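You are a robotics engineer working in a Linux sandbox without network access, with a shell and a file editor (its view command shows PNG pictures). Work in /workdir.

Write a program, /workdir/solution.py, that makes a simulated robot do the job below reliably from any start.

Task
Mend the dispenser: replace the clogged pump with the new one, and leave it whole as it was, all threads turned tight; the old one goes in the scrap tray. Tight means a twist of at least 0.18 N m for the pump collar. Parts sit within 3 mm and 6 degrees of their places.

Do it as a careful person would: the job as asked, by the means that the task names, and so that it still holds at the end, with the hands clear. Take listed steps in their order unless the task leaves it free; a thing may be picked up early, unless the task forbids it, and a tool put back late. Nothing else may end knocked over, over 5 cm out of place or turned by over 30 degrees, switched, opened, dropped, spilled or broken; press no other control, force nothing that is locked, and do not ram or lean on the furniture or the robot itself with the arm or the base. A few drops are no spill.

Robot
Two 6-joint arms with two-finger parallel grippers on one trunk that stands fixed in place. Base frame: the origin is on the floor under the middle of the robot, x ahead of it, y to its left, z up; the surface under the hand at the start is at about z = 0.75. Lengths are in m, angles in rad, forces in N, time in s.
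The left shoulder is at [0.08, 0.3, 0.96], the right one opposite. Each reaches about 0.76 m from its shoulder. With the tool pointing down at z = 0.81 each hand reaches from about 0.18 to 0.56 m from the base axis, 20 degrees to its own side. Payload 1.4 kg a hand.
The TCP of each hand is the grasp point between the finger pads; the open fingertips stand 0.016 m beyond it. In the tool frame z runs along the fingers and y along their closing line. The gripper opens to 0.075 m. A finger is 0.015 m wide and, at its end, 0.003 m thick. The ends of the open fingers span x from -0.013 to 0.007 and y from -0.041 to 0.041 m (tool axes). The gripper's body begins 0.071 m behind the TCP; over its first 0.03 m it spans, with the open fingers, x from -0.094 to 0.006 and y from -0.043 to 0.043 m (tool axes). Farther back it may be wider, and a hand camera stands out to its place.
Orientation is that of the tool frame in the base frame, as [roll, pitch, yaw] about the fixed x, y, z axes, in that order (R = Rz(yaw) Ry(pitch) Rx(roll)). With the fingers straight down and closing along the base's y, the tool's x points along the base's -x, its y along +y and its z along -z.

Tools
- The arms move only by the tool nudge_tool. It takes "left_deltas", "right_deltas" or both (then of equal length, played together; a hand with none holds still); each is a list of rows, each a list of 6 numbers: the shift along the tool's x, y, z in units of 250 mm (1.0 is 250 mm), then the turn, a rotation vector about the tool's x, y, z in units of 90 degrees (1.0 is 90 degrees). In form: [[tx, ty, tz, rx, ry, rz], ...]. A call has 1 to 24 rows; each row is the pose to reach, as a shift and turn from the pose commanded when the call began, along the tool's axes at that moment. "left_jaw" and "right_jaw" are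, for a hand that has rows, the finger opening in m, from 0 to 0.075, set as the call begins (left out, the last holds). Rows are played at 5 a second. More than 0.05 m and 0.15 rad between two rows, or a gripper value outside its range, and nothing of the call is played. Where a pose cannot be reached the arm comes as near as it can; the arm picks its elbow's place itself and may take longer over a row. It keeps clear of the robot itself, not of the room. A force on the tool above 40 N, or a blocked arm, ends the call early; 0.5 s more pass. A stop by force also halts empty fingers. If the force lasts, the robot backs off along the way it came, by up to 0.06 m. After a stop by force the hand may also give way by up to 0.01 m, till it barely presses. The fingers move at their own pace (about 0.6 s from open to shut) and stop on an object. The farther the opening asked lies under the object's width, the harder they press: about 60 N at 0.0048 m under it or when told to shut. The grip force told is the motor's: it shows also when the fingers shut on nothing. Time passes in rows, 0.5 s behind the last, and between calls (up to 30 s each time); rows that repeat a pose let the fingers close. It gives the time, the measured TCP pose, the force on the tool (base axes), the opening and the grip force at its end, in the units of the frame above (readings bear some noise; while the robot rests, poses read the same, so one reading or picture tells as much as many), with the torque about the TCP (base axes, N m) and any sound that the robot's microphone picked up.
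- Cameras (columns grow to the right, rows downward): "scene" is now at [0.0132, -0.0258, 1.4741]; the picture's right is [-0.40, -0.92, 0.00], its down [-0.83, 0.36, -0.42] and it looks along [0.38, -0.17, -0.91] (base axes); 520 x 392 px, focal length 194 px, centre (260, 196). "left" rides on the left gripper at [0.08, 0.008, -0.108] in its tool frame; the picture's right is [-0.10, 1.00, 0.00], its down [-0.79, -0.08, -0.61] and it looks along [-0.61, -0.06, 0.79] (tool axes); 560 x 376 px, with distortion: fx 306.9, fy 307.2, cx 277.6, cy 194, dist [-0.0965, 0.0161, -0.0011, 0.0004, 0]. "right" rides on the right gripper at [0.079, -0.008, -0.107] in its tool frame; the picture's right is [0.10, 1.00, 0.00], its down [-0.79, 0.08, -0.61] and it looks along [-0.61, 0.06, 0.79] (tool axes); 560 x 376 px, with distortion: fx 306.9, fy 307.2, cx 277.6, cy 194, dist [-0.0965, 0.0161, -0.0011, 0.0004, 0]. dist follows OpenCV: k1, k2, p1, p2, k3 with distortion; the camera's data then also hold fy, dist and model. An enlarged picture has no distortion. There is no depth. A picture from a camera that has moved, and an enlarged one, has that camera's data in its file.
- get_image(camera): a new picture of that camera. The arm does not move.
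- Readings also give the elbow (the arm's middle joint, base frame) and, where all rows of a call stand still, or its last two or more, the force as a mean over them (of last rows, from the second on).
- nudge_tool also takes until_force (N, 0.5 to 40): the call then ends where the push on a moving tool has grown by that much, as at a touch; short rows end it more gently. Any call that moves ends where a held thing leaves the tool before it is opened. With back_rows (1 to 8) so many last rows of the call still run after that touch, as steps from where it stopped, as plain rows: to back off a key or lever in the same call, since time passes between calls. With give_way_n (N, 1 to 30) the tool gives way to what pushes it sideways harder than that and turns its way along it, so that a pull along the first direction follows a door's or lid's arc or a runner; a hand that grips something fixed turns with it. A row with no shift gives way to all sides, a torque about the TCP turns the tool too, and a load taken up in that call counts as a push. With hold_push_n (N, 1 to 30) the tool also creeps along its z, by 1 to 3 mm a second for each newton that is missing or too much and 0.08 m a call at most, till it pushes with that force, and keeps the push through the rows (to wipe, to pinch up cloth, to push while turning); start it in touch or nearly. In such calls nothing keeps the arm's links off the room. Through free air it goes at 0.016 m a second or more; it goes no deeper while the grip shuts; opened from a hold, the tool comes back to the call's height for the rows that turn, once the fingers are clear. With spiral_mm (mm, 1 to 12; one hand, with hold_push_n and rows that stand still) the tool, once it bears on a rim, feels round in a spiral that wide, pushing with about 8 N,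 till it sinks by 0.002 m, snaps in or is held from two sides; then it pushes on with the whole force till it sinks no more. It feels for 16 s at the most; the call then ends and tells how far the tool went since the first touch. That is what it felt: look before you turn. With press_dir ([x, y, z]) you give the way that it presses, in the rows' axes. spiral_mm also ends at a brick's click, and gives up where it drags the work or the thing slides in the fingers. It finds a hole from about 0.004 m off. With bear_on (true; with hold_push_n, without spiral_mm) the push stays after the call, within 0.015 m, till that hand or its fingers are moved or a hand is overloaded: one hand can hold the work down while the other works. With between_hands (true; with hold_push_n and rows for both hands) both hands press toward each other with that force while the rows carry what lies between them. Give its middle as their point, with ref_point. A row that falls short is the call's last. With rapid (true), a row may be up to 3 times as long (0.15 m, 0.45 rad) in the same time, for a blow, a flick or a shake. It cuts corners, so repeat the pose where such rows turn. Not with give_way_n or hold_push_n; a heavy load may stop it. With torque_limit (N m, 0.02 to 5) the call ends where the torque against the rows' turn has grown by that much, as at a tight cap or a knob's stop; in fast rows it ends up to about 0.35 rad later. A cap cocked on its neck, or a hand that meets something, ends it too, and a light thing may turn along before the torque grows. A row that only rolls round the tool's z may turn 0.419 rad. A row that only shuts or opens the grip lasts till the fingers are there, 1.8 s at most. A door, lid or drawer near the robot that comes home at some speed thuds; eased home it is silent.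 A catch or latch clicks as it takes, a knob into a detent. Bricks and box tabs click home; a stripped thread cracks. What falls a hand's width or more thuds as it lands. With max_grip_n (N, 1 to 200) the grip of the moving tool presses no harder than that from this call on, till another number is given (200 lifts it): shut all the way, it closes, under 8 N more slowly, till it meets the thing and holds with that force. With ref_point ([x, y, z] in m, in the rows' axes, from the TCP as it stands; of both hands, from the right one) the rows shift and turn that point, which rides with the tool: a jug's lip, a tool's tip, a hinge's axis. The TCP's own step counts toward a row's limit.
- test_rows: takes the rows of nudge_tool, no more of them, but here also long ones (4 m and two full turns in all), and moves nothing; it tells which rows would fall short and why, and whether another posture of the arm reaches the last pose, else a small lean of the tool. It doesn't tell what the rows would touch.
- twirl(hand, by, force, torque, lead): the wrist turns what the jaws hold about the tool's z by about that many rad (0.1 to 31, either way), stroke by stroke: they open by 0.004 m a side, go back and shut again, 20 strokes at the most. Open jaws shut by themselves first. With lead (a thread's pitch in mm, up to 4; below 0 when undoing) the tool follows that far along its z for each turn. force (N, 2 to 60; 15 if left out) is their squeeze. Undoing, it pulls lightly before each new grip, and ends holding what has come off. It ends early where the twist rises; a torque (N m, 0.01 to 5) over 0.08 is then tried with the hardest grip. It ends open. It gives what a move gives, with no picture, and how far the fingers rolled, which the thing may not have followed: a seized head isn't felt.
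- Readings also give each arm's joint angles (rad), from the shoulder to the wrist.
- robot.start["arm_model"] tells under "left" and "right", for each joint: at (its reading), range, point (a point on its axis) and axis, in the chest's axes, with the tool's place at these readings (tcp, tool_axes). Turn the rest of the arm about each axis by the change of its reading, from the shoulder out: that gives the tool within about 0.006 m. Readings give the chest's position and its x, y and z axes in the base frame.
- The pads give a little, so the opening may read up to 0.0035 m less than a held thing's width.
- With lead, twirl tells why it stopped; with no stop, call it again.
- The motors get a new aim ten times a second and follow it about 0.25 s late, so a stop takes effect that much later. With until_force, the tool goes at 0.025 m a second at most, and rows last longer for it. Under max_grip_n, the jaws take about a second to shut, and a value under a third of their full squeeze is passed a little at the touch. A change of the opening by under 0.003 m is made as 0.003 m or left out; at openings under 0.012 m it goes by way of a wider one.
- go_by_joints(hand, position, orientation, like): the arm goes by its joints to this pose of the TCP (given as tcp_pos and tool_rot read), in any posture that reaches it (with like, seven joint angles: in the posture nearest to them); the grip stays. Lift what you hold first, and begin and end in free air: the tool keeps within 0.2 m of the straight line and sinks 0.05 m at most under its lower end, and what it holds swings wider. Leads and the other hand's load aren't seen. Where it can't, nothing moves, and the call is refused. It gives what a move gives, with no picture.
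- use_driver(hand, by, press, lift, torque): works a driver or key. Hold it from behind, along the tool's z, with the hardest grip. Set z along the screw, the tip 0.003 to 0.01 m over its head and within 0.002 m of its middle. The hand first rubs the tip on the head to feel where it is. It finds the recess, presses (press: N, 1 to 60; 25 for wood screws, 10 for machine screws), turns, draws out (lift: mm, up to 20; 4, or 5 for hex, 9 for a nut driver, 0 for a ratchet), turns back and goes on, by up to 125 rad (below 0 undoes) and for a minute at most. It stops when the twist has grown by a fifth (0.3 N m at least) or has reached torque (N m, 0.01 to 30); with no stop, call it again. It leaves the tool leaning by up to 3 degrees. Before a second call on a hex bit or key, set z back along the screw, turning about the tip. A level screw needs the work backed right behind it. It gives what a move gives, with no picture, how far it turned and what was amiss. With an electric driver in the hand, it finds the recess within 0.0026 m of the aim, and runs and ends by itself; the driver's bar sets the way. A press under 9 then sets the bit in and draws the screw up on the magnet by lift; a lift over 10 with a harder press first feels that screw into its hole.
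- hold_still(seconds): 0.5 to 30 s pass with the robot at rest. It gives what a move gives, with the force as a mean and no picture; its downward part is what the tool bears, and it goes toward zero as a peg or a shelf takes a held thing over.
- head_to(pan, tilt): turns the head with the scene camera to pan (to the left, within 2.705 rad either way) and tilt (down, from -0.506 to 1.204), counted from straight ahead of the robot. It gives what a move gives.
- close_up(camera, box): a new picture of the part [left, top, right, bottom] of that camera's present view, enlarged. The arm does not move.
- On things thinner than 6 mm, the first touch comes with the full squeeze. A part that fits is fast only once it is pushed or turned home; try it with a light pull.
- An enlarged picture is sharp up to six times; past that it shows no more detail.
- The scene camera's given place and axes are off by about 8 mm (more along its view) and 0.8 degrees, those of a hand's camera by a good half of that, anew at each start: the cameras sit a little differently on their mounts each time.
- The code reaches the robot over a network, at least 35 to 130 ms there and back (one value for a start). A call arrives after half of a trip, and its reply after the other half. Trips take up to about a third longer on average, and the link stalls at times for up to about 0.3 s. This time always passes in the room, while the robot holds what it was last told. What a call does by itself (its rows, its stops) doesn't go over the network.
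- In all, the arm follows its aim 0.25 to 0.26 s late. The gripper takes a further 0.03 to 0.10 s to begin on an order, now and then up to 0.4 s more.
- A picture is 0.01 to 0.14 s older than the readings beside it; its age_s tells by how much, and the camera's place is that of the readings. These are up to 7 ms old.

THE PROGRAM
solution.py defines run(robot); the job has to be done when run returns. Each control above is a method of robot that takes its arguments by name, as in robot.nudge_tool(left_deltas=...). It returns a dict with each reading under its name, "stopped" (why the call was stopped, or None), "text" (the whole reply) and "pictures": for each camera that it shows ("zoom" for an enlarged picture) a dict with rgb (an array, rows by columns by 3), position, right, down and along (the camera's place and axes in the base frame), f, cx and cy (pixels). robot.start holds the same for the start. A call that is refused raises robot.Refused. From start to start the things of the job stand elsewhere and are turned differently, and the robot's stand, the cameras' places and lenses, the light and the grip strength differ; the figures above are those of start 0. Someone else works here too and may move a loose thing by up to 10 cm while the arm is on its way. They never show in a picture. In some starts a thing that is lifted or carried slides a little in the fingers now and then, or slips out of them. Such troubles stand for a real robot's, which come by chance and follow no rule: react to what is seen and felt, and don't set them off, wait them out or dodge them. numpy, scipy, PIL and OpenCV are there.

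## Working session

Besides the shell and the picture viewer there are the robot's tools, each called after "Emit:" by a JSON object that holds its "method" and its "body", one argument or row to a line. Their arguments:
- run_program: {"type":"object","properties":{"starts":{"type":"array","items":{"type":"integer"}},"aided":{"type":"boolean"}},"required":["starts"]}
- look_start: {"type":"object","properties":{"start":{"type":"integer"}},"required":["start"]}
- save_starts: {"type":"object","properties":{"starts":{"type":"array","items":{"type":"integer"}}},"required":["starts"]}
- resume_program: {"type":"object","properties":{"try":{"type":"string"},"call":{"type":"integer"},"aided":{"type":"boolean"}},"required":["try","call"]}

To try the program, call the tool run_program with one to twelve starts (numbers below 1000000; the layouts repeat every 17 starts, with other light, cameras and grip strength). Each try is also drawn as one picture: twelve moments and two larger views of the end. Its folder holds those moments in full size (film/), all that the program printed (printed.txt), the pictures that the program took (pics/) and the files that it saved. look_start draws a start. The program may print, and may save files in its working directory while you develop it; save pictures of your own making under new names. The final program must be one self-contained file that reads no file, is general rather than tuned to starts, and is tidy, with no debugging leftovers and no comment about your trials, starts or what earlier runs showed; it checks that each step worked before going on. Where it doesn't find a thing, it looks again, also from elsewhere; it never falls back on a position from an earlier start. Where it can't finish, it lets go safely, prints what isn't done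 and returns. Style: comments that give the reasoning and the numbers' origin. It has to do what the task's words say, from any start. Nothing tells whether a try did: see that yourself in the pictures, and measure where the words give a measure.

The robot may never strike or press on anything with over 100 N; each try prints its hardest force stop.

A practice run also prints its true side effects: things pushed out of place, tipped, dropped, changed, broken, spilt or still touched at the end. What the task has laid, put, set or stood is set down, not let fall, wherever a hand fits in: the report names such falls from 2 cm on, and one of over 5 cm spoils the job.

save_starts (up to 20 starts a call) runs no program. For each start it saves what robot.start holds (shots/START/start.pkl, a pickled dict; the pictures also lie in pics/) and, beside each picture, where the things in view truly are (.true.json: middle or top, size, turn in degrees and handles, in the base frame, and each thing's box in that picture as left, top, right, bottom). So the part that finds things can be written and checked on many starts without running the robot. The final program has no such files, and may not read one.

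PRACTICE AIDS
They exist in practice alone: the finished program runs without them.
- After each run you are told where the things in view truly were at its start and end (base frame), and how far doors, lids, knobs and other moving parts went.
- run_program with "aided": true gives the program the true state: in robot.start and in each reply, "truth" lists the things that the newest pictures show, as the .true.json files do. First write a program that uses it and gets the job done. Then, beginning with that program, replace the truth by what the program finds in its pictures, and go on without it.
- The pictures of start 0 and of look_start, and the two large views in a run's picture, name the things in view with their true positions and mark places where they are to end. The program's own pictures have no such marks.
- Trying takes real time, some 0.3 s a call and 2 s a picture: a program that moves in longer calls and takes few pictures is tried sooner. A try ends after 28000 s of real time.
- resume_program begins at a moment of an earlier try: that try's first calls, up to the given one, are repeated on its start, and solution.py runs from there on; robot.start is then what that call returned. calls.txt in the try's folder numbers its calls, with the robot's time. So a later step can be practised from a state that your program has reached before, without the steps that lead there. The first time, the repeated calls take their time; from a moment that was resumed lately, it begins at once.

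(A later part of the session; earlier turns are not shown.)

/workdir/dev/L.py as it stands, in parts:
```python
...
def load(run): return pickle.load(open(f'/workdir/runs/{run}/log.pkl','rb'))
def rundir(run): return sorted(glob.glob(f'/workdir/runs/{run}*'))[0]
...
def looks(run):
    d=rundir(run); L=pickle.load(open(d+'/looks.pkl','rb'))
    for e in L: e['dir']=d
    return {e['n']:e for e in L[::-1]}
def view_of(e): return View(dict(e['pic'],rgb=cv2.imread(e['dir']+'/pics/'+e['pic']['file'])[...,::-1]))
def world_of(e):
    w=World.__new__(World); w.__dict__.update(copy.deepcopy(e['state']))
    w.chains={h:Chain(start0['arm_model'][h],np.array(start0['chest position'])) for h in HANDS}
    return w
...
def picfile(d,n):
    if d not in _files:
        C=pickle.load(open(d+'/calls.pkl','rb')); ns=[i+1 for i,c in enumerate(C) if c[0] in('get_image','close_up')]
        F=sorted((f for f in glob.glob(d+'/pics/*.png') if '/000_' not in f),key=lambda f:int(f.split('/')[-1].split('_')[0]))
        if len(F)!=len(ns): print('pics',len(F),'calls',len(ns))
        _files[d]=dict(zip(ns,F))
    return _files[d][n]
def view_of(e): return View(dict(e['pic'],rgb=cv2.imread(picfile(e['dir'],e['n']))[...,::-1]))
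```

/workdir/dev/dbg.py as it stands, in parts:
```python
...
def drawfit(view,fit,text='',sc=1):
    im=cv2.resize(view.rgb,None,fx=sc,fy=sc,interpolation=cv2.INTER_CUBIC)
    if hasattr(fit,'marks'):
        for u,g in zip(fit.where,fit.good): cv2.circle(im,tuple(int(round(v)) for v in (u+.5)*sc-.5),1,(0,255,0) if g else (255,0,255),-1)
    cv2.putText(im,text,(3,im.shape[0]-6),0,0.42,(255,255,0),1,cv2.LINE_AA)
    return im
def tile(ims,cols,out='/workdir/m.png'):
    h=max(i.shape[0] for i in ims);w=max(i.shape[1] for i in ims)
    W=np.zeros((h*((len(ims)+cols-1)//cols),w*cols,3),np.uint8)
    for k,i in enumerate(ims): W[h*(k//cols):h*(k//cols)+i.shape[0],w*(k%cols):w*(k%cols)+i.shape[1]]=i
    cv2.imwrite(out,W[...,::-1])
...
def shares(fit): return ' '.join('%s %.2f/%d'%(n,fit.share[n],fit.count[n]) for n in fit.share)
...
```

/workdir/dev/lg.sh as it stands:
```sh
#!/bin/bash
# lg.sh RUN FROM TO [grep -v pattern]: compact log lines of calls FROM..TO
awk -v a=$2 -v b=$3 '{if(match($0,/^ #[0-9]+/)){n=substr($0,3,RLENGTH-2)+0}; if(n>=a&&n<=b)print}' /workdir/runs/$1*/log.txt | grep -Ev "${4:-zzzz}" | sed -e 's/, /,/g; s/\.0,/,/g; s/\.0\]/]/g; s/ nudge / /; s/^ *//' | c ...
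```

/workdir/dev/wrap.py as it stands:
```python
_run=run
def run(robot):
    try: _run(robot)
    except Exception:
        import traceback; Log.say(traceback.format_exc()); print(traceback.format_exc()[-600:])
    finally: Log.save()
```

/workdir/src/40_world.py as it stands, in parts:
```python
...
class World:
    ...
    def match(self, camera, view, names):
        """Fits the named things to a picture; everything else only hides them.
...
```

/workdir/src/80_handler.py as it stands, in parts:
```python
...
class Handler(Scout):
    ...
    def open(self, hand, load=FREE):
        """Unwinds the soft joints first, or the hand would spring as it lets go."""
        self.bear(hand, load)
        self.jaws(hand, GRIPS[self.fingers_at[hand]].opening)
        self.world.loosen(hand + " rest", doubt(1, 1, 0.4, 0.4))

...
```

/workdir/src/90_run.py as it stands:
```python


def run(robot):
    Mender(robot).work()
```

```bash
cd /workdir; dev/lg.sh 020_start2 3 51 ' [lr] [0-9]+x' | cut -c1-100 | awk '/look scene/{k=$1; if(k!=p)n=0; p=k; printf "%s%s", (n++? " ":"\n"$1" "$4" "), $8; next}{print}' | head -40; cat > dev/show2.py <<'E'
from L import *
# show2.py COLS RUN:n ... : best of all logged hypotheses at those looks
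ims=[]
for a in sys.argv[2:]:
    run,n=a.split(':'); d=rundir(run); E=[dict(e,dir=d) for e in pickle.load(open(d+'/looks.pkl','rb')) if e['n']==int(n)]
    if not E: ims.append(cv2.imread(picfile(d,int(n)))[...,::-1].copy()); continue
    v=view_of(E[0]); fits=[world_of(e).match(e['camera'],v,e['names'])[0] for e in E]; fit=max(fits,key=lambda f:f.score)
    print(a,[(round(f.score),round(float(f.found),2)) for f in fits if f.score>-1e9])
    ims.append(drawfit(v,fit,'%s z2 %.0f '%(n,fit.z@fit.z)+shares(fit)))
sc=float(__import__('os').environ.get('SC',.8)); tile([cv2.resize(i,None,fx=sc,fy=sc,interpolation=cv2.INTER_AREA) for i in ims],int(sys.argv[1]))
E
grep -n 'look left' runs/020_start1/log.txt | awk '{print $2}' | uniq -c | awk '$1==4'
```

```text
#5 t8 head_ l  {'pan': 0,'tilt': 1.1} p [258.5,419.3,999.4] F [0.9,0.5,0.9] Mz 0.03 w 74.9 g 0 

#7 x4.0 0.07/169 0.06/165 0.33/165 0.34/174 0.36/174 0.07/175
#8 x3.7 0.05/164 0.05/159 0.34/156 0.34/156 0.35/156 0.01/169
#9 x4.0 0.13/165 0.08/174 0.11/176 0.63/179 0.66/178 0.72/176
#10 x4.8 0.16/195 0.28/204 0.63/205 0.65/208 0.23/192 0.15/207
#11 x5.1 0.20/141 0.20/141 0.23/143 0.20/144 0.25/144 0.22/143= bottle est [468.7,130.2,750] yaw 33 tilt 0.0 TRUE(#11) [0.459,0.171,0.81] z [0.75,0.871] yaw -164.
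= spares est [454.8,281.9,750] yaw 23 tilt 0.0 TRUE(#11) [0.446,0.327,0.793] z [0.75,0.836] yaw -67.
= scrap est [387.3,-357.5,750] yaw 76 tilt 0.0 TRUE(#11) [0.367,-0.294,0.759] z [0.75,0.768] yaw -10
>> take_off cover @11 t8
>> steady  @11 t8
>> carry_bottle  @11 t8
#14 look right x1.2 z2 12 bottle 0.50/118 old pump 0.89/9 collar 0.62/16 head 0.62/29 cover 0.05/38
#14 look right x1.2 z2 11 bottle 0.50/117 old pump 0.89/9 collar 0.62/16 head 0.62/29 cover 0.05/38
#14 look right x1.2 z2 6 bottle 0.51/121 old pump 0.78/9 collar 0.41/17 head 0.55/29 cover 0.10/39
#16 look right x1.1 z2 17 bottle 0.58/130 old pump 1.00/5 collar 0.68/28 head 0.39/28 cover 0.39/67
#16 look right x1.1 z2 4 bottle 0.70/128 old pump 1.00/5 collar 0.67/27 head 0.39/28 cover 0.14/69
#18 look right x1.3 z2 6 bottle 0.41/172 old pump 1.00/2 collar 0.37/35 head 0.39/18 cover 0.08/38
#18 look right x1.3 z2 3 bottle 0.56/183 old pump 1.00/2 collar 0.55/33 head 0.53/17 cover 0.48/42
#18 look right x1.3 z2 1 bottle 0.57/183 old pump 0.50/2 collar 0.45/33 head 0.50/18 cover 0.21/42
#21 look right x1.1 z2 1 bottle 0.36/169 old pump 0.00/0 collar 0.65/31 head 0.64/14 cover 0.09/34
#21 look right x1.1 z2 8 bottle 0.50/171 old pump 0.00/0 collar 0.40/30 head 0.40/20 cover 0.21/42
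#21 look right x1.1 z2 2 bottle 0.62/170 old pump 0.00/0 collar 0.21/29 head 0.29/17 cover 0.36/44
>> withdraw  @26 t41
!! TROUBLE the jaws read 59 mm on the bottle [('take_off',1476),('steady',1437),('carry_bottle',1425
>> survey  @29 t45
#33 t54 head_ l  {'pan': 0,'tilt': 1.1} p [258.1,419.3,999] F [0.2,-0.1,0.1] Mz 0.04 w 74.9 g 0 

#35 x3.9 0.07/162 0.06/160 0.37/159 0.36/159 0.35/159 0.06/165
#36 x3.8 0.04/160 0.05/158 0.33/158 0.33/158 0.32/158 0.04/165
#37 x3.7 0.10/164 0.05/160 0.32/165 0.35/164 0.31/165 0.04/166>> withdraw  @37 t54
!! TROUBLE the scrap is not to be seen []
>> survey  @37 t54
#40 t59 head_ l  {'pan': 0,'tilt': 1.1} p [258.1,419.3,999] F [0.8,0.1,-0.3] Mz 0.0 w 74.9 g 0 

#42 x3.9 0.06/162 0.05/160 0.37/159 0.38/159 0.35/159 0.05/166
#43 x3.8 0.06/160 0.04/158 0.34/158 0.34/158 0.34/158 0.05/165
#44 x3.7 0.10/161 0.04/160 0.18/163 0.33/165 0.30/165 0.05/167>> withdraw  @44 t59
!! TROUBLE the scrap is not to be seen []
>> survey  @44 t59
      4 #79
      4 #123
      4 #165
```

```bash
cd /workdir/dev; python3 show2.py 3 020_start2:7 020_start2:9 020_start2:14 020_start2:18 020_start2:21 020_start1:79
```

```text
020_start2:7 [(3, 0.07), (5, 0.06), (33, 0.33), (37, 0.34), (36, 0.36), (4, 0.07)]
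020_start2:9 [(6, 0.13), (5, 0.08), (6, 0.11), (78, 0.63), (80, 0.66), (82, 0.72)]
020_start2:14 [(59, 0.49), (58, 0.49), (62, 0.47)]
020_start2:18 [(58, 0.37), (83, 0.55), (78, 0.52)]
020_start2:21 [(58, 0.38), (64, 0.45), (77, 0.54)]
020_start1:79 [(170, 0.85), (168, 0.84), (175, 0.87), (168, 0.83)]
```

View /workdir/m.png

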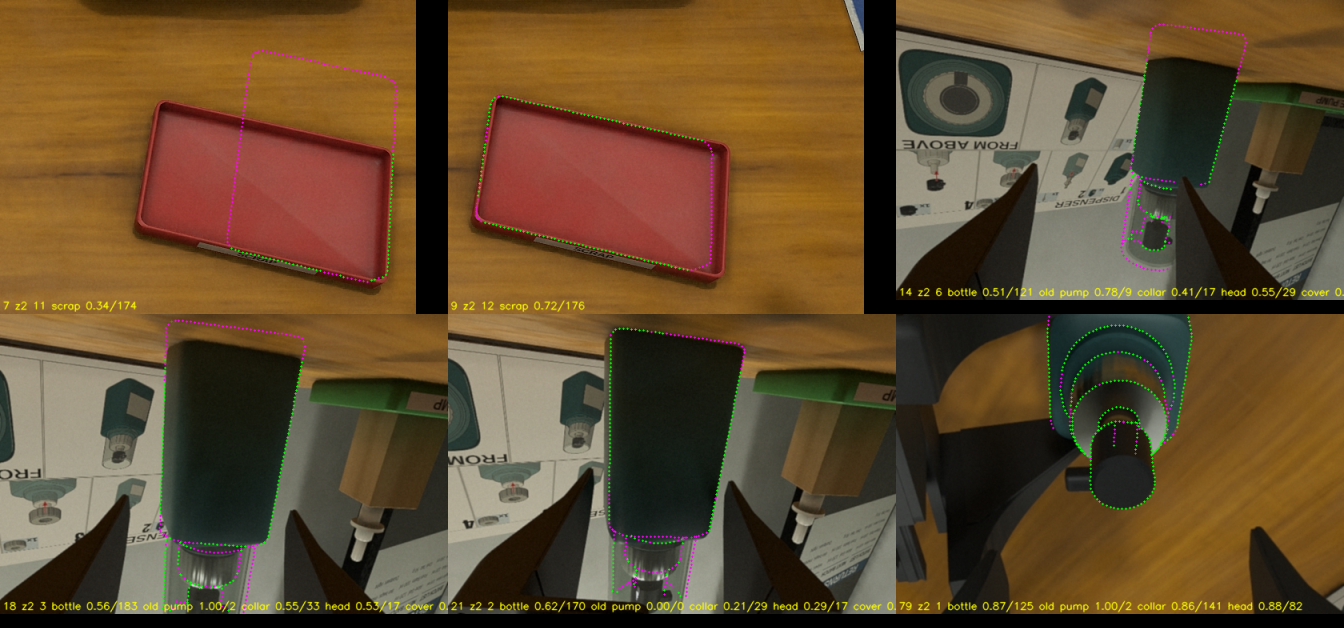

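```bash
cd /workdir; grep -E '^>> .*(head|cover)|= head|SEATED' runs/020_start0/log.txt | cut -c1-150; grep -E '^>> fetch head' -A60 runs/020_start0/log.txt | grep look | cut -c1-120 | uniq -w 5;  dev/lg.sh 020_start3 205 230 'look' | cut -c1-400 | grep -B3 -A1 'reach' | head -12
```

```text
>> take_off cover @16 t15
>> park cover @75 t111
>> take_off head @89 t133
    = head est [371.4, 85.7, 924.5] yaw 121 tilt 0.8 TRUE(#105) [0.362, 0.079, 0.936] z [0.925, 0.947] yaw -47.0 tilt 1
>> park head @105 t152
    = head est [311.6, 235.0, 750.0] yaw 76 tilt 0.0 TRUE(#118) [0.303, 0.233, 0.761] z [0.75, 0.772] yaw -92.0 tilt 0
SEATED new pump [ 1.03 -0.16  0.27 -0.34  0.25 49.33]
SEATED collar [  -0.13   -0.09   -0.09    0.52   -0.06 -124.02]
>> put_on head @540 t708
>> fetch head @540 t708
>> line_up head @551 t722
>> check_seat head @575 t746
SEATED head [-0.51 -1.08 -0.86  0.03  0.16 -0.43]
    = head est [371.4, 80.0, 893.0] yaw 117 tilt 0.0 TRUE(#577) [0.362, 0.076, 0.904] z [0.893, 0.915] yaw -50.0 tilt 0
>> put_on cover @577 t746
>> fetch cover @577 t746
>> line_up cover @591 t762
>> check_seat cover @628 t802
SEATED cover [ -0.29  -0.46  -1.79  -0.11  -0.35 -76.85]
 #542 look left x2.3 z2 1 head 0.80/70
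 #544 look left x2.9 z2 0 head 0.79/107
 #546 look left x2.9 z2 0 head 0.89/117
 #548 look left x2.8 z2 1 head 0.83/127
 #551 look left x2.8 z2 1 head 0.83/70
 #553 look left x2.8 z2 0 head 0.81/70
 #556 look right x1.7 z2 0 head 0.40/5 bottle 0.48/73 collar 0.85/47 new pump 0.94/17
 #557 look left x1.3 z2 0 head 0.76/33 bottle 0.88/57 collar 0.89/104 new pump 0.89/27
 #561 look right x1.7 z2 0 head 1.00/8 bottle 0.56/75 collar 0.89/47 new pump 1.00/16
 #562 look left x1.3 z2 0 head 0.81/31 bottle 0.79/59 collar 0.90/101 new pump 0.96/24
 #571 look right x1.8 z2 0 head 0.00/3 bottle 0.52/72 collar 0.96/49 new pump 0.00/0
 #576 look left x1.9 z2 1 bottle 0.81/101 collar 0.87/129 head 0.90/70 new pump 0.00/2
 #577 look right x1.8 z2 0 bottle 0.60/74 collar 0.96/48 head 0.94/17 new pump 0.00/0
 #579 look left x1.8 z2 0 cover 0.57/150
 #581 look left x2.0 z2 1 cover 0.91/197
 #583 look left x1.7 z2 0 cover 0.90/191
 #586 look left x1.4 z2 0 cover 0.89/187
```

```bash
cd /workdir; ls; wc -l src/*; cat build.sh; ls dev
```

```text
build.sh
dev
m.png
m2.png
mont.py
pics
runs
shots
solution.py
src
start0
  170 src/10_geometry.py
  133 src/20_shapes.py
  267 src/30_vision.py
  240 src/40_world.py
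  117 src/50_space.py
   98 src/60_rig.py
   89 src/70_scout.py
  179 src/80_handler.py
  408 src/85_mender.py
    4 src/90_run.py
 1705 total
#!/bin/bash
# build.sh            -> final solution.py
# build.sh dev [exp]  -> with logging hooks (and an experiment instead of 90_run.py)
cd /workdir
if [ "$1" = dev ]; then
  cat src/[0-8]*.py dev/dbg.py ${2:-src/90_run.py} dev/wrap.py > solution.py
else cat src/[0-9]*.py > solution.py; fi
python3 -m py_compile solution.py && rm -rf __pycache__ && wc -l solution.py
006_start1.pkl
006_start6.pkl
L.py
R.pkl
X.pkl
_resume.py
a1.py
a2.py
a3.py
a4.py
a5.py
a6.py
b1.py
base.py
d0.py
d1.py
d2.py
d3.py
d4.py
d5.py
d6.py
dbg.py
e1.py
e10.py
e11.py
e2.py
e3.py
e4.py
e5.py
e6.py
e7.py
e9.py
ex.py
h1.py
k1.py
k2.py
k3.py
k4.py
kin.py
lg.sh
lib.py
map1.py
models.py
o6.txt
ov.py
reach.py
resume.py
s1.py
s2.py
sf.py
show.py
show2.py
src_old
sum.sh
vis.py
wrap.py
x1.py
```

```bash
cd /workdir; cat src/10_geometry.py src/20_shapes.py src/30_vision.py
```

```text
from collections import namedtuple
from contextlib import suppress

import cv2
import numpy as np
from scipy.spatial import ConvexHull
from scipy.spatial.transform import Rotation

MM = 0.001
DEG = np.pi / 180
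UP = np.array([0.0, 0.0, 1.0])
TABLE_Z = 0.75
HANDS = ("left", "right")


class Trouble(Exception):
    """A step did not work and could not be made to."""


# ---------------------------------------------------------------- geometry

def rotation(vector):
    return cv2.Rodrigues(np.asarray(vector, float))[0]


def rotation_vector(R):
    return Rotation.from_matrix(R).as_rotvec()


def frame(R=np.eye(3), p=(0, 0, 0)):
    T = np.eye(4)
    T[:3, :3], T[:3, 3] = R, p
    return T


def shift(x=0.0, y=0.0, z=0.0):
    return frame(p=(x, y, z))


def spin(angle):
    return frame(rotation(angle * UP))


def twist(x):
    """The frame shifted by x[:3] and turned by the rotation vector x[3:]."""
    return frame(rotation(x[3:6]), x[:3])


def untwist(T):
    return np.r_[T[:3, 3], rotation_vector(T[:3, :3])]


def inv(T):
    return frame(T[:3, :3].T, -T[:3, :3].T @ T[:3, 3])


def apply(T, points):
    return np.asarray(points) @ T[:3, :3].T + T[:3, 3]


def norm(v):
    return np.linalg.norm(v, axis=-1)


def wrap(angle, period=2 * np.pi):
    return (angle + period / 2) % period - period / 2


def square_up(M):
    """The rotation nearest to axes that were told with few digits."""
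    u, _, vt = np.linalg.svd(M)
    return u @ vt


def toward(angle):
    return np.array([np.cos(angle), np.sin(angle), 0.0])


def bearing(v):
    return np.arctan2(v[1], v[0])


def yaw_of(T):
    return bearing(T[:3, 0])


def tilt_of(T):
    return np.arccos(np.clip(T[2, 2], -1, 1))


def standing(xy, yaw=0.0, z=TABLE_Z):
    return frame(rotation(yaw * UP), (xy[0], xy[1], z))


def tool(position, heading, lean=0.0, roll=0.0):
    """Fingers down, their tips then swung by `lean` toward `heading`, and by `roll` sideways.

    They close across the heading, and the camera is behind them."""
    return frame(rotation(heading * UP) @ rotation([roll, 0, 0]) @ rotation([0, np.pi - lean, 0]), position)


def angles_of(T):
    """The heading, lean and roll of a tool frame."""
    heading, roll, pitch = Rotation.from_matrix(T[:3, :3] * [-1, 1, -1]).as_euler("ZXY")
    return heading, -pitch, roll


def back(T, distance):
    """A tool frame drawn back along its fingers."""
    return T @ shift(z=-distance)


class Chain:
    """One arm's six joints, from the model in robot.start."""

    JOINTS = [0, 1, 3, 4, 5, 6]  # the third of the seven that are told is fixed

    def __init__(self, model, chest):
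        pick = lambda key: np.array(model[key], float)[self.JOINTS]
        self.zero, self.limits = pick("at"), pick("range")
        self.points = pick("point") + chest
        self.axes = pick("axis") / norm(pick("axis"))[:, None]
        self.tcp = frame(square_up(np.array(model["tool_axes"]).T), np.array(model["tcp"]) + chest)
        self.base = self.points[0]

    def forward(self, q):
        """Tool frame, joint places and the Jacobian about the TCP."""
        T, points, axes = np.eye(4), [], []
        for point, axis, turn in zip(self.points, self.axes, q - self.zero):
            points.append(apply(T, point))
            axes.append(T[:3, :3] @ axis)
            R = rotation(axis * turn)
            T = T @ frame(R, point - R @ point)
        T, points, axes = T @ self.tcp, np.array(points), np.array(axes)
        return T, points, np.vstack([np.cross(axes, T[:3, 3] - points).T, axes.T])

    def solve(self, goal, q=None):
        """Joint angles for a tool frame, and by how much (m) they miss it."""
        if q is None:  # begin with the shoulder facing the wrist and the wrist at the goal's lean
            swing = bearing(apply(goal, [-0.05, 0, -0.2]) - self.base)
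            heading, lean, _ = angles_of(goal)
            turn = wrap(heading - swing)
            q = self.zero + [-swing, 0, 0, -lean * np.cos(turn), 0, turn * np.cos(lean)]
        lever = np.repeat([1, 0.2], 3)  # turns count at about the hand's length
        for _ in range(40):
            T, _, J = self.forward(q)
            miss = lever * np.r_[goal[:3, 3] - T[:3, 3], rotation_vector(goal[:3, :3] @ T[:3, :3].T)]
            J = lever[:, None] * J
            step = np.linalg.solve(J.T @ J + 1e-4 * np.eye(6), J.T @ miss)
            last, q = q, np.clip(q + step * min(1, 0.4 / (np.abs(step).max() + 1e-9)), *self.limits.T)
            if np.abs(q - last).max() < 5e-4:
                break
        return q, norm(miss)

    def ease(self, goal):
        """How far (rad) the joints stay from their ends, and the elbow from all but straight."""
        q, miss = self.solve(goal)
        return min((q - self.limits[:, 0]).min(), (self.limits[:, 1] - q).min(), q[2] - 0.55) - 10 * miss

    def ahead(self, position):
        """The heading that points away from the shoulder: there the wrist's roll is at its middle."""
        return bearing(np.asarray(position)[:2] - self.base[:2])

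    def line(self, a, b, pace):
        """Tool frames from a to b, at most `pace` metres apart, turning the way the wrist can."""
        ends = np.array([np.r_[T[:3, 3], angles_of(T)] for T in (a, b)])
        ends[:, 3] = [self.ahead(end) + wrap(end[3] - self.ahead(end)) for end in ends]
        way = ends[1] - ends[0]
        n = int(max(norm(way[:3]) / pace, np.abs(way[3:]).sum() / min(0.14, 8 * pace))) + 1  # rows turn 0.15 at most
        return [tool(step[:3], *step[3:]) for step in np.linspace(*ends, n + 1)[1:]]


# ------------------------------------------------------------------ shapes
# Every thing is a few convex solids. Sizes are in mm, measured in enlarged
# pictures; z runs up from each thing's own foot.

class Solid:
    """The convex hull of some rings of points.

    colour: what its inside looks like (see likeness); creases: rings that show
    as an edge also within the outline; clear: it hides nothing; weight: how
    far its edges are trusted."""

    def __init__(self, rings, colour=None, creases=(), clear=False, weight=1.0):
        self.points = np.concatenate(rings)
        self.colour, self.clear, self.weight = colour, clear, weight
        ends = np.cumsum([0] + [len(r) for r in rings])
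        self.loops = [np.arange(ends[k], ends[k + 1]) for k in creases]
        faces = ConvexHull(self.points).equations
        self.faces = faces[np.unique(faces.round(4), axis=0, return_index=True)[1]]
        self.middle = self.points.mean(0)
        self.radius = norm(self.points - self.middle).max()
        # Points on and just under its skin, a centimetre apart, stand for it as an obstacle.
        low, high = self.points.min(0), self.points.max(0)
        grid = lattice(*[np.linspace(a, b, int((b - a) / 0.01) + 2) for a, b in zip(low, high)]).reshape(-1, 3)
        self.skin = np.vstack([self.points, grid[np.abs(self.outside(grid) + 3 * MM) < 4 * MM]])

    def outside(self, points):
        """About how far points lie outside of it."""
        return (points @ self.faces[:, :3].T + self.faces[:, 3]).max(1)

    def gap(self, T, points):
        """How near the points come to it when it lies at T, up to 5 cm."""
        near = points[norm(points - apply(T, self.middle)) < self.radius + 0.05]
        return self.outside(apply(inv(T), near)).min(initial=0.05)

    def hides(self, eye, points, margin):
        """Which points it hides from the eye, when shrunk by the margin."""
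        rays = points - eye
        near = norm(np.cross(rays, self.middle - eye)) < (self.radius + abs(margin)) * norm(rays)
        slope = rays[near] @ self.faces[:, :3].T
        with np.errstate(divide="ignore", invalid="ignore"):
            t = -(self.faces[:, :3] @ eye + self.faces[:, 3] + margin) / slope
        enter = np.where(slope < 0, t, 0).max(1, initial=0)
        near[near] = enter < np.where(slope > 0, t, 1).min(1, initial=1)
        return near


def lattice(*axes):
    return np.stack(np.meshgrid(*axes, indexing="ij"), -1)


def ring(z, half_x, half_y, radius, n=8):
    """A level rectangle with rounded corners, or a circle."""
    if radius >= half_x:
        angle = (np.arange(4 * n) + 0.5) * np.pi / 2 / n
    else:
        angle = (np.linspace(0, np.pi / 2, n) + np.arange(4)[:, None] * np.pi / 2).ravel()
    x = np.repeat([1, -1, -1, 1], n) * (half_x - radius) + radius * np.cos(angle)
    y = np.repeat([1, 1, -1, -1], n) * (half_y - radius) + radius * np.sin(angle)
    return np.c_[x, y, np.full(4 * n, z)] * MM


def lathe(*profile, x=0, **looks):
    """A round solid from (z, radius) pairs."""
    return Solid([ring(z, r, r, r, 10) + [x * MM, 0, 0] for z, r in profile], **looks)


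def slab(*profile, **looks):
    """A solid from (z, half x, half y, corner radius) sections."""
    return Solid([ring(*section) for section in profile], **looks)


def box(xs, ys, zs, **looks):
    corners = [(xs[0], ys[0]), (xs[1], ys[0]), (xs[1], ys[1]), (xs[0], ys[1])]
    return Solid([np.array([(x, y, z) for x, y in corners]) * MM for z in zs], **looks)


def finger(side):
    """A finger as it shows, in the tool frame at zero opening: (z, inner y, outer y, back x)."""
    sections = ((16, 0, 3.05, -4.8), (-9.9, 0.58, 7.6, -27.5), (-48, 1.73, 23.5, -54), (-63, 2, 25, -80))
    rings = [np.array([(6, y0, z), (6, y1, z), (x, min(y1, y0 + 3), z), (x, y0, z)]) * [MM, side * MM, MM]
             for z, y0, y1, x in sections]
    return [Solid(rings[k:k + 2], "black") for k in range(3)]


def finger_bulk(side):
    """A finger as it bumps into things: its hollow back counts as filled. (z, outer y, back x)."""
    return Solid([np.array([(6, 0, z), (6, y, z), (x, y, z), (x, 0, z)]) * [MM, side * MM, MM]
                  for z, y, x in ((16, 3, -5), (-50, 25, -90), (-63, 25, -90))])


FINGERS = {side: finger(side) for side in (-1, 1)}
FINGER_BULK = {side: finger_bulk(side) for side in (-1, 1)}
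# The rack that the fingers ride on, the body with the wrist, and the camera.
PALM = [box((-94, 6), (-43, 43), (-85, -63)), lathe((-85, 30), (-190, 30), x=-44),
        box((67, 93), (-13, 13), (-121, -90))]
# Dip tube, body, flange, boss and stem.
PUMP = [lathe((0, 2.4), (62, 2.4)), lathe((62, 3.5), (70, 8.5), (100, 8.5)),
        lathe((100, 13.5), (103.2, 13.5), creases=[1]), lathe((103.2, 7), (113.4, 7), (115, 5.9)),
        lathe((115, 4.3), (134.4, 4.3), (136, 3.2))]
SHAPES = {
    # Body, the ring that takes the cover, the neck and its mouth.
    "bottle": [slab((0, 27, 27, 8), (2, 29, 29, 10), (92.5, 29, 29, 10), (95, 27.7, 27.7, 13), colour="teal"),
               lathe((95, 23.8), (101.6, 23.8), (102.5, 22.8), weight=0.5),
               lathe((102, 14), (121, 14), weight=0.5), lathe((120.9, 10), (121.1, 10), weight=0.5)],
    "cover": [lathe((0, 27), (78, 27), clear=True, creases=[1], weight=0.6)],
    "head": [lathe((-0.4, 11.1), (20.4, 11.1), (22, 9.8)), box((-3.5, 3.5), (-19.2, -9), (14, 19.3))],  # nozzle
    "collar": [lathe((0, 19), (19.5, 19), (21, 18.2), creases=[2], weight=0.6),
               lathe((20.9, 8), (21.1, 8), weight=0.6, clear=True)],
    "old pump": PUMP,
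    "new pump": PUMP,
    "spares": [slab((0, 51.4, 51.4, 8), (16, 55, 55, 9), colour="green"),
               box((-21.8, 21.8), (-21.8, 21.8), (3, 86), creases=[1], weight=0.4)],  # the block with the new pump
    "scrap": [slab((0, 91.7, 56.7, 8), (17, 95, 60, 10), (18, 94.5, 59.5, 10), colour="red")],
}
# Height (m) of each part's foot over the bottle's foot in the whole dispenser, and of the spare over its tray's.
SEAT = {"old pump": 0.021, "new pump": 0.021, "collar": 0.107, "head": 0.143, "cover": 0.095}
SPARE_SEAT = 0.008
SCRAP_FLOOR = 0.004


def hand_bulk(T, opening):
    """(solid, frame) pairs of a hand."""
    return [(FINGER_BULK[side], T @ shift(y=side * opening / 2)) for side in (-1, 1)] + [(s, T) for s in PALM]


def skin(bulk):
    return np.vstack([np.zeros((0, 3))] + [apply(T, solid.skin) for solid, T in bulk])


def height(name):
    return max(solid.points[:, 2].max() for solid in SHAPES[name])

# ------------------------------------------------------------------ vision
# Things are found by laying their outlines on the edges in a picture.

def soft(x):
    return 1 / (1 + np.exp(-np.clip(x, -30, 30)))


def likeness(colour, rgb):
    """0 to 1. Ratios of channels are used as they hold in light and in shadow."""
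    r, g, b = np.moveaxis(rgb + 4.0, -1, 0)
    rg, gb = np.log(r / g), np.log(g / b)
    if colour == "teal":  # toward its foot it takes on some of the table's colour
        return soft((0.24 - np.abs(gb - rg - 0.48)) / 0.04) * soft((0.62 - gb) / 0.06) * soft((0.24 - rg) / 0.04)
    if colour == "green":
        return soft((-rg - 0.15) / 0.06) * soft((gb - 0.4) / 0.06)
    if colour == "red":
        return soft((rg - 0.75) / 0.08) * soft((0.55 - gb) / 0.08)
    if colour == "wood":
        return soft((rg - 0.1) / 0.04) * soft((0.8 - rg) / 0.05) * soft((gb - 0.65) / 0.08)
    return soft((85 - r) / 10) * soft((0.6 - gb) / 0.1)  # black


class View:
    """A picture without distortion, and the camera frame that was told with it."""

    def __init__(self, picture):
        rgb = np.ascontiguousarray(picture["rgb"])
        self.f = picture["f"]
        self.centre = np.array([picture["cx"], picture["cy"]]) - 0.5  # told from the pixel's corner
        self.size = np.array(rgb.shape[1::-1])
        if "dist" in picture:
            matrix = lambda fy: np.array([[self.f, 0, self.centre[0]], [0, fy, self.centre[1]], [0, 0, 1]])
            maps = cv2.initUndistortRectifyMap(matrix(picture["fy"]), np.array(picture["dist"], float), None,
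                                               matrix(self.f), rgb.shape[1::-1], cv2.CV_32FC1)
            rgb = cv2.remap(rgb, *maps, cv2.INTER_CUBIC, borderMode=cv2.BORDER_REPLICATE)
        self.rgb = rgb
        self.smooth = cv2.GaussianBlur(rgb.astype(np.float32), (0, 0), 0.7)
        self.told = frame(square_up(np.c_[picture["right"], picture["down"], picture["along"]]), picture["position"])
        self.half = cv2.GaussianBlur(cv2.resize(rgb, None, fx=0.5, fy=0.5, interpolation=cv2.INTER_AREA)
                                     .astype(np.float32), (0, 0), 0.6)
        self.slopes = [cv2.Sobel(self.half, -1, *d) / 8 / (self.half.mean(2, keepdims=True) + 25)
                       for d in ((1, 0), (0, 1))]
        self.maps = {}

    def pixels(self, points):
        return self.centre + self.f * points[..., :2] / np.maximum(points[..., 2:], 1e-3)

    def holds(self, pixels, margin=2):
        return ((pixels >= margin) & (pixels < self.size - 1 - margin)).all(-1)

    def colours(self, pixels):
        pixels = pixels.astype(np.float32)
        return cv2.remap(self.smooth, pixels[..., 0], pixels[..., 1], cv2.INTER_LINEAR,
                         borderMode=cv2.BORDER_REPLICATE)

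    def edge_map(self, colour, way):
        """At half size: how well an edge with its outward normal at way * 22.5 degrees suits each pixel."""
        way = way if colour else way % 8
        if (colour, way) not in self.maps:
            (gx, gy), (c, s, _) = self.slopes, toward(way * np.pi / 8)
            edge = np.maximum(norm(c * gx + s * gy) - 1.2 * norm(c * gy - s * gx), 0)
            edge = edge / (edge + 0.05)
            if colour:
                if colour not in self.maps:
                    self.maps[colour] = likeness(colour, self.half).astype(np.float32)
                beside = lambda k: cv2.warpAffine(self.maps[colour], np.float32([[1, 0, -k * c], [0, 1, -k * s]]),
                                                  edge.shape[::-1], borderMode=cv2.BORDER_REPLICATE)
                edge = 1.5 * edge * (0.15 + 0.85 * beside(-1.5)) * (1 - 0.7 * beside(1.5))
            edge = cv2.GaussianBlur(cv2.dilate(edge.astype(np.float32), np.ones((2, 2), np.uint8)), (0, 0), 0.7)
            self.maps[colour, way] = edge - 0.6 * cv2.blur(edge, (13, 13))  # clutter counts for less
        return self.maps[colour, way]


def outline(view, solid, T, gap):
    """Points of a solid's outline and creases, `gap` pixels apart: (points, normals, is crease)."""
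    corners = apply(T, solid.points)
    found = [(np.zeros((0, 3)), np.zeros((0, 2)), np.zeros(0, bool))]
    if corners[:, 2].min() > 0.01:
        pixels = view.pixels(corners)
        hull = cv2.convexHull(pixels.astype(np.float32), returnPoints=False)[:, 0]
        for loop in [hull] + solid.loops:
            i, j = loop, np.roll(loop, -1)
            side = pixels[j] - pixels[i]
            length = norm(side) * (loop is hull or ~(np.isin(i, hull) & np.isin(j, hull)))
            run = np.r_[0, np.cumsum(length)]
            at = np.arange(gap / 2, run[-1], max(gap, run[-1] / 400))
            k = np.searchsorted(run, at, side="right") - 1
            t = (at - run[k]) / length[k]
            t = (t * corners[i[k], 2] / (t * corners[i[k], 2] + (1 - t) * corners[j[k], 2]))[:, None]
            normals = side[k, ::-1] * [1, -1] / length[k, None]
            normals *= np.sign((normals * (pixels[i[k]] - pixels[loop].mean(0))).sum(1))[:, None]
            found.append((solid.points[i[k]] * (1 - t) + solid.points[j[k]] * t, normals,
                          np.full(len(k), loop is not hull)))
    return [np.concatenate(column) for column in zip(*found)]


class Marks:
    """The outline points that can be seen of all things, with the frames (camera axes) as given.

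    bodies: {name: solids}; screens: (solid, frame) pairs that only hide."""

    def __init__(self, view, bodies, frames, screens, gap=5, border=2):
        self.view, rows = view, []
        for name, solids in bodies.items():
            for solid in solids:
                points, normals, crease = outline(view, solid, frames[name], gap)
                seen = view.holds(view.pixels(apply(frames[name], points)), border)
                rows += [(name, solid, *row) for row in zip(points[seen], normals[seen], crease[seen])]
        column = lambda k, *shape: np.array([row[k] for row in rows]).reshape(len(rows), *shape)
        self.owner, self.solid, self.crease = column(0), column(1), column(4).astype(bool)
        self.points, self.normals = column(2, 3), column(3, 2)
        placed, seen = self.placed(frames), np.ones(len(rows), bool)
        hiders = [(solid, frames[name]) for name in bodies for solid in bodies[name] if not solid.clear]
        # An outline must not hide itself, and the hands' shapes are known only to 2 mm.
        for k, (solid, T) in enumerate(hiders + screens):
            margin = -2 * MM if k >= len(hiders) else 0.3 * MM
            seen[seen] = ~solid.hides(inv(T)[:3, 3], apply(inv(T), placed[seen]), margin)
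        for key in ("owner", "solid", "crease", "points", "normals"):
            setattr(self, key, getattr(self, key)[seen])
        self.weight = np.array([solid.weight for solid in self.solid])
        self.colour = np.array([None if c else s.colour for s, c in zip(self.solid, self.crease)], object)

    def placed(self, frames):
        placed = np.zeros_like(self.points)
        for name in np.unique(self.owner):
            placed[self.owner == name] = apply(frames[name], self.points[self.owner == name])
        return placed

    def pixels(self, frames):
        return self.view.pixels(self.placed(frames))

    def edges(self, frames, reach):
        """The likeliest edge along each normal: its pixel, and its strength from 0 to 1."""
        start, normals = self.pixels(frames), self.normals[:, None]
        steps = np.arange(-reach - 4.0, reach + 5)
        line = start[:, None] + steps[:, None] * normals
        rgb = np.mean([self.view.colours(line + k * normals[..., ::-1] * [-1, 1]) for k in (-1.5, 0, 1.5)], 0)
        slope = norm(rgb[:, 4:-2] - rgb[:, 2:-4])
        score = slope / (slope + 0.1 * (rgb[:, 3:-3].mean(2) + 25))
        for colour in set(self.colour) - {None}:
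            like = likeness(colour, rgb[self.colour == colour])
            score[self.colour == colour] *= (0.05 + 0.95 * like[:, :-6]) * (1 - 0.6 * like[:, 6:])
        peak = np.pad((slope[:, 1:-1] >= slope[:, :-2]) & (slope[:, 1:-1] > slope[:, 2:]), ((0, 0), (1, 1)))
        score, steps = score * peak * self.view.holds(line[:, 3:-3]), steps[3:-3]
        k = np.clip((score * np.exp(-0.5 * (steps / reach) ** 2)).argmax(1), 1, len(steps) - 2)
        before, at, after = (slope[np.arange(len(k)), k + d] for d in (-1, 0, 1))
        offset = steps[k] + np.clip(0.5 * (before - after) / np.minimum(before - 2 * at + after, -1e-6), -1, 1)
        return start + offset[:, None] * self.normals, score[np.arange(len(k)), k]


def slopes(function, x):
    """A function's value and its Jacobian."""
    value = function(x)
    return value, np.stack([(function(x + 1e-4 * e) - value) / 1e-4 for e in np.eye(len(x))], -1)


class Fit:
    """Lays bodies on a picture's edges.

    scene(z) gives the bodies' frames and the screens, in camera axes; z is
    scaled so that what was known before the picture is 0 +- 1."""

    def __init__(self, view, bodies, scene, z, reaches=(6, 4, 3, 2)):
        self.z, self.covariance, self.score = z, np.eye(len(z)), -np.inf
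        self.found, self.share, self.count = 0.0, dict.fromkeys(bodies, 0.0), dict.fromkeys(bodies, 0)
        for reach in reaches:
            frames, screens = scene(z)
            marks = Marks(view, bodies, frames, screens)
            if len(marks.points) < 8:
                return
            edges, strength = marks.edges(frames, reach)
            miss, J = slopes(lambda z: ((marks.pixels(scene(z)[0]) - edges) * marks.normals).sum(1), z)
            step = np.zeros(len(z))
            # Ever tighter robust weights let stray edges drop out. Neighbouring
            # points err together, so each counts as good to about two pixels.
            for width in np.maximum(reach / np.array([1, 2, 3, 3, 3]), 0.7):
                weight = strength ** 2 * marks.weight / (1 + ((miss + J @ step) / width) ** 2) ** 2 / (1 + width) ** 2
                information = J.T @ (J * weight[:, None]) + np.eye(len(z))
                step = -np.linalg.solve(information, J.T @ (weight * miss) + z)
            z = z + step
        good = (np.abs(miss + J @ step) < 1.3) & (strength > 0.25)
        self.z, self.covariance, self.marks, self.good = z, np.linalg.inv(information), marks, good
        self.score = (good * strength * marks.weight).sum() - 0.5 * z @ z
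        self.found = np.average(good, weights=marks.weight)  # the share of the outlines that lies on edges
        for name in np.unique(marks.owner):
            mine = marks.owner == name
            self.share[name], self.count[name] = np.average(good[mine], weights=marks.weight[mine]), mine.sum()


def guesses(view, bodies, scene, z, keep=3):
    """Starts for a Fit: the outlines slid, scaled and turned as far as z's doubt allows."""
    frames, screens = scene(z)
    marks = Marks(view, bodies, frames, screens, gap=6, border=-30)
    if len(marks.points) < 8:
        return []
    start, J = slopes(lambda z: marks.pixels(scene(z)[0]), z)
    middle = start.mean(0)
    arms = start - middle
    reach = int(np.clip(1.6 * norm(J.mean(0)).max(), 2, 90))  # 3.2 sigma, in half-size pixels
    size = np.sqrt((arms ** 2).sum(1).mean())
    ranges = []
    for field in (arms, arms[:, ::-1] * [-1, 1]):  # growing, turning; steps move the outline by 3 pixels
        sigma = norm(np.einsum("ni,nik->k", field, J)) / (arms ** 2).sum()
        n = min(int(2.5 * sigma * size / 3 + 0.5), 3)
        ranges.append(np.arange(-n, n + 1) * max(3 / size, 2.5 * sigma / 3.5))
    pad, padded, maps = 3 * reach + 40, {}, []
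    for colour, normal in zip(marks.colour, marks.normals):
        key = colour, int(round(bearing(normal) / (np.pi / 8))) % 16
        if key not in padded:
            padded[key] = np.pad(view.edge_map(*key), pad)
        maps.append(padded[key])
    peaks = []
    for grow in ranges[0]:
        for turn in ranges[1]:
            moved = start + grow * arms + turn * arms[:, ::-1] * [-1, 1]
            votes = np.zeros((2 * reach + 1, 2 * reach + 1), np.float32)
            for edge, weight, (i, j) in zip(maps, marks.weight, np.round(moved / 2 + 0.25).astype(int) + pad):
                patch = edge[max(j - reach, 0):j + reach + 1, max(i - reach, 0):i + reach + 1]
                if patch.shape == votes.shape:
                    votes += weight * patch
            for _ in range(2):
                j, i = np.unravel_index(votes.argmax(), votes.shape)
                peaks.append((votes[j, i], moved + 2 * np.array([i - reach, j - reach])))
                votes[max(j - 3, 0):j + 4, max(i - 3, 0):i + 4] = -np.inf
    goals, starts = [], []
    for _, goal in sorted(peaks, key=lambda peak: -peak[0]):
        if len(goals) < keep and all(norm(goal - other).mean() > 6 for other in goals):
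            goals.append(goal)
            guess, weight = z, 2 / len(goal)
            for _ in range(2):
                miss, J = slopes(lambda z: (marks.pixels(scene(z)[0]) - goal).ravel(), guess)
                guess = guess - np.linalg.solve(weight * J.T @ J + np.eye(len(z)), weight * J.T @ miss + guess)
            starts.append(guess)
    return starts


def best_fit(view, bodies, scene, n):
    zero = np.zeros(n)
    fits = [Fit(view, bodies, scene, z) for z in [zero] + guesses(view, bodies, scene, zero)]
    return max(fits, key=lambda fit: fit.score)


def likely_places(view, eye, name):
    """Where on the table a thing of one colour may stand: that colour within its outline, bare wood round it.

    The wood tells the dispenser from its drawings on the leaflet."""
    solid = SHAPES[name][0]
    corners = solid.points[4::8]
    inside = solid.middle + np.vstack([k * (corners - solid.middle) for k in (0.4, 0.8)])
    foot = corners[:4] + np.sign(corners[:4]) * [0.015, 0.015, 0]
    around = np.vstack([foot + t * (np.roll(foot, 1, 0) - foot) for t in (0, 0.25, 0.5, 0.75)])
    places = lattice(np.arange(0.2, 0.72, 0.007), np.arange(-0.65, 0.65, 0.007), [TABLE_Z]).reshape(-1, 3)
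    looks = {colour: likeness(colour, view.smooth).astype(np.float32) for colour in (solid.colour, "wood")}

    def share(colour, points):
        pixels = view.pixels(apply(inv(eye), places[:, None] + points)).astype(np.float32)
        return cv2.remap(looks[colour], pixels[..., 0], pixels[..., 1], cv2.INTER_LINEAR).mean(1)

    yaws = np.arange(0, 180, 15) * DEG
    scores = np.array([share(solid.colour, apply(spin(yaw), inside)) * share("wood", apply(spin(yaw), around))
                       for yaw in yaws])
    for _ in range(3):
        k, best = np.unravel_index(scores.argmax(), scores.shape)
        if scores[k, best] > 0.1:
            yield standing(places[best], yaws[k])
        scores[:, norm(places - places[best]) < 0.05] = 0
```

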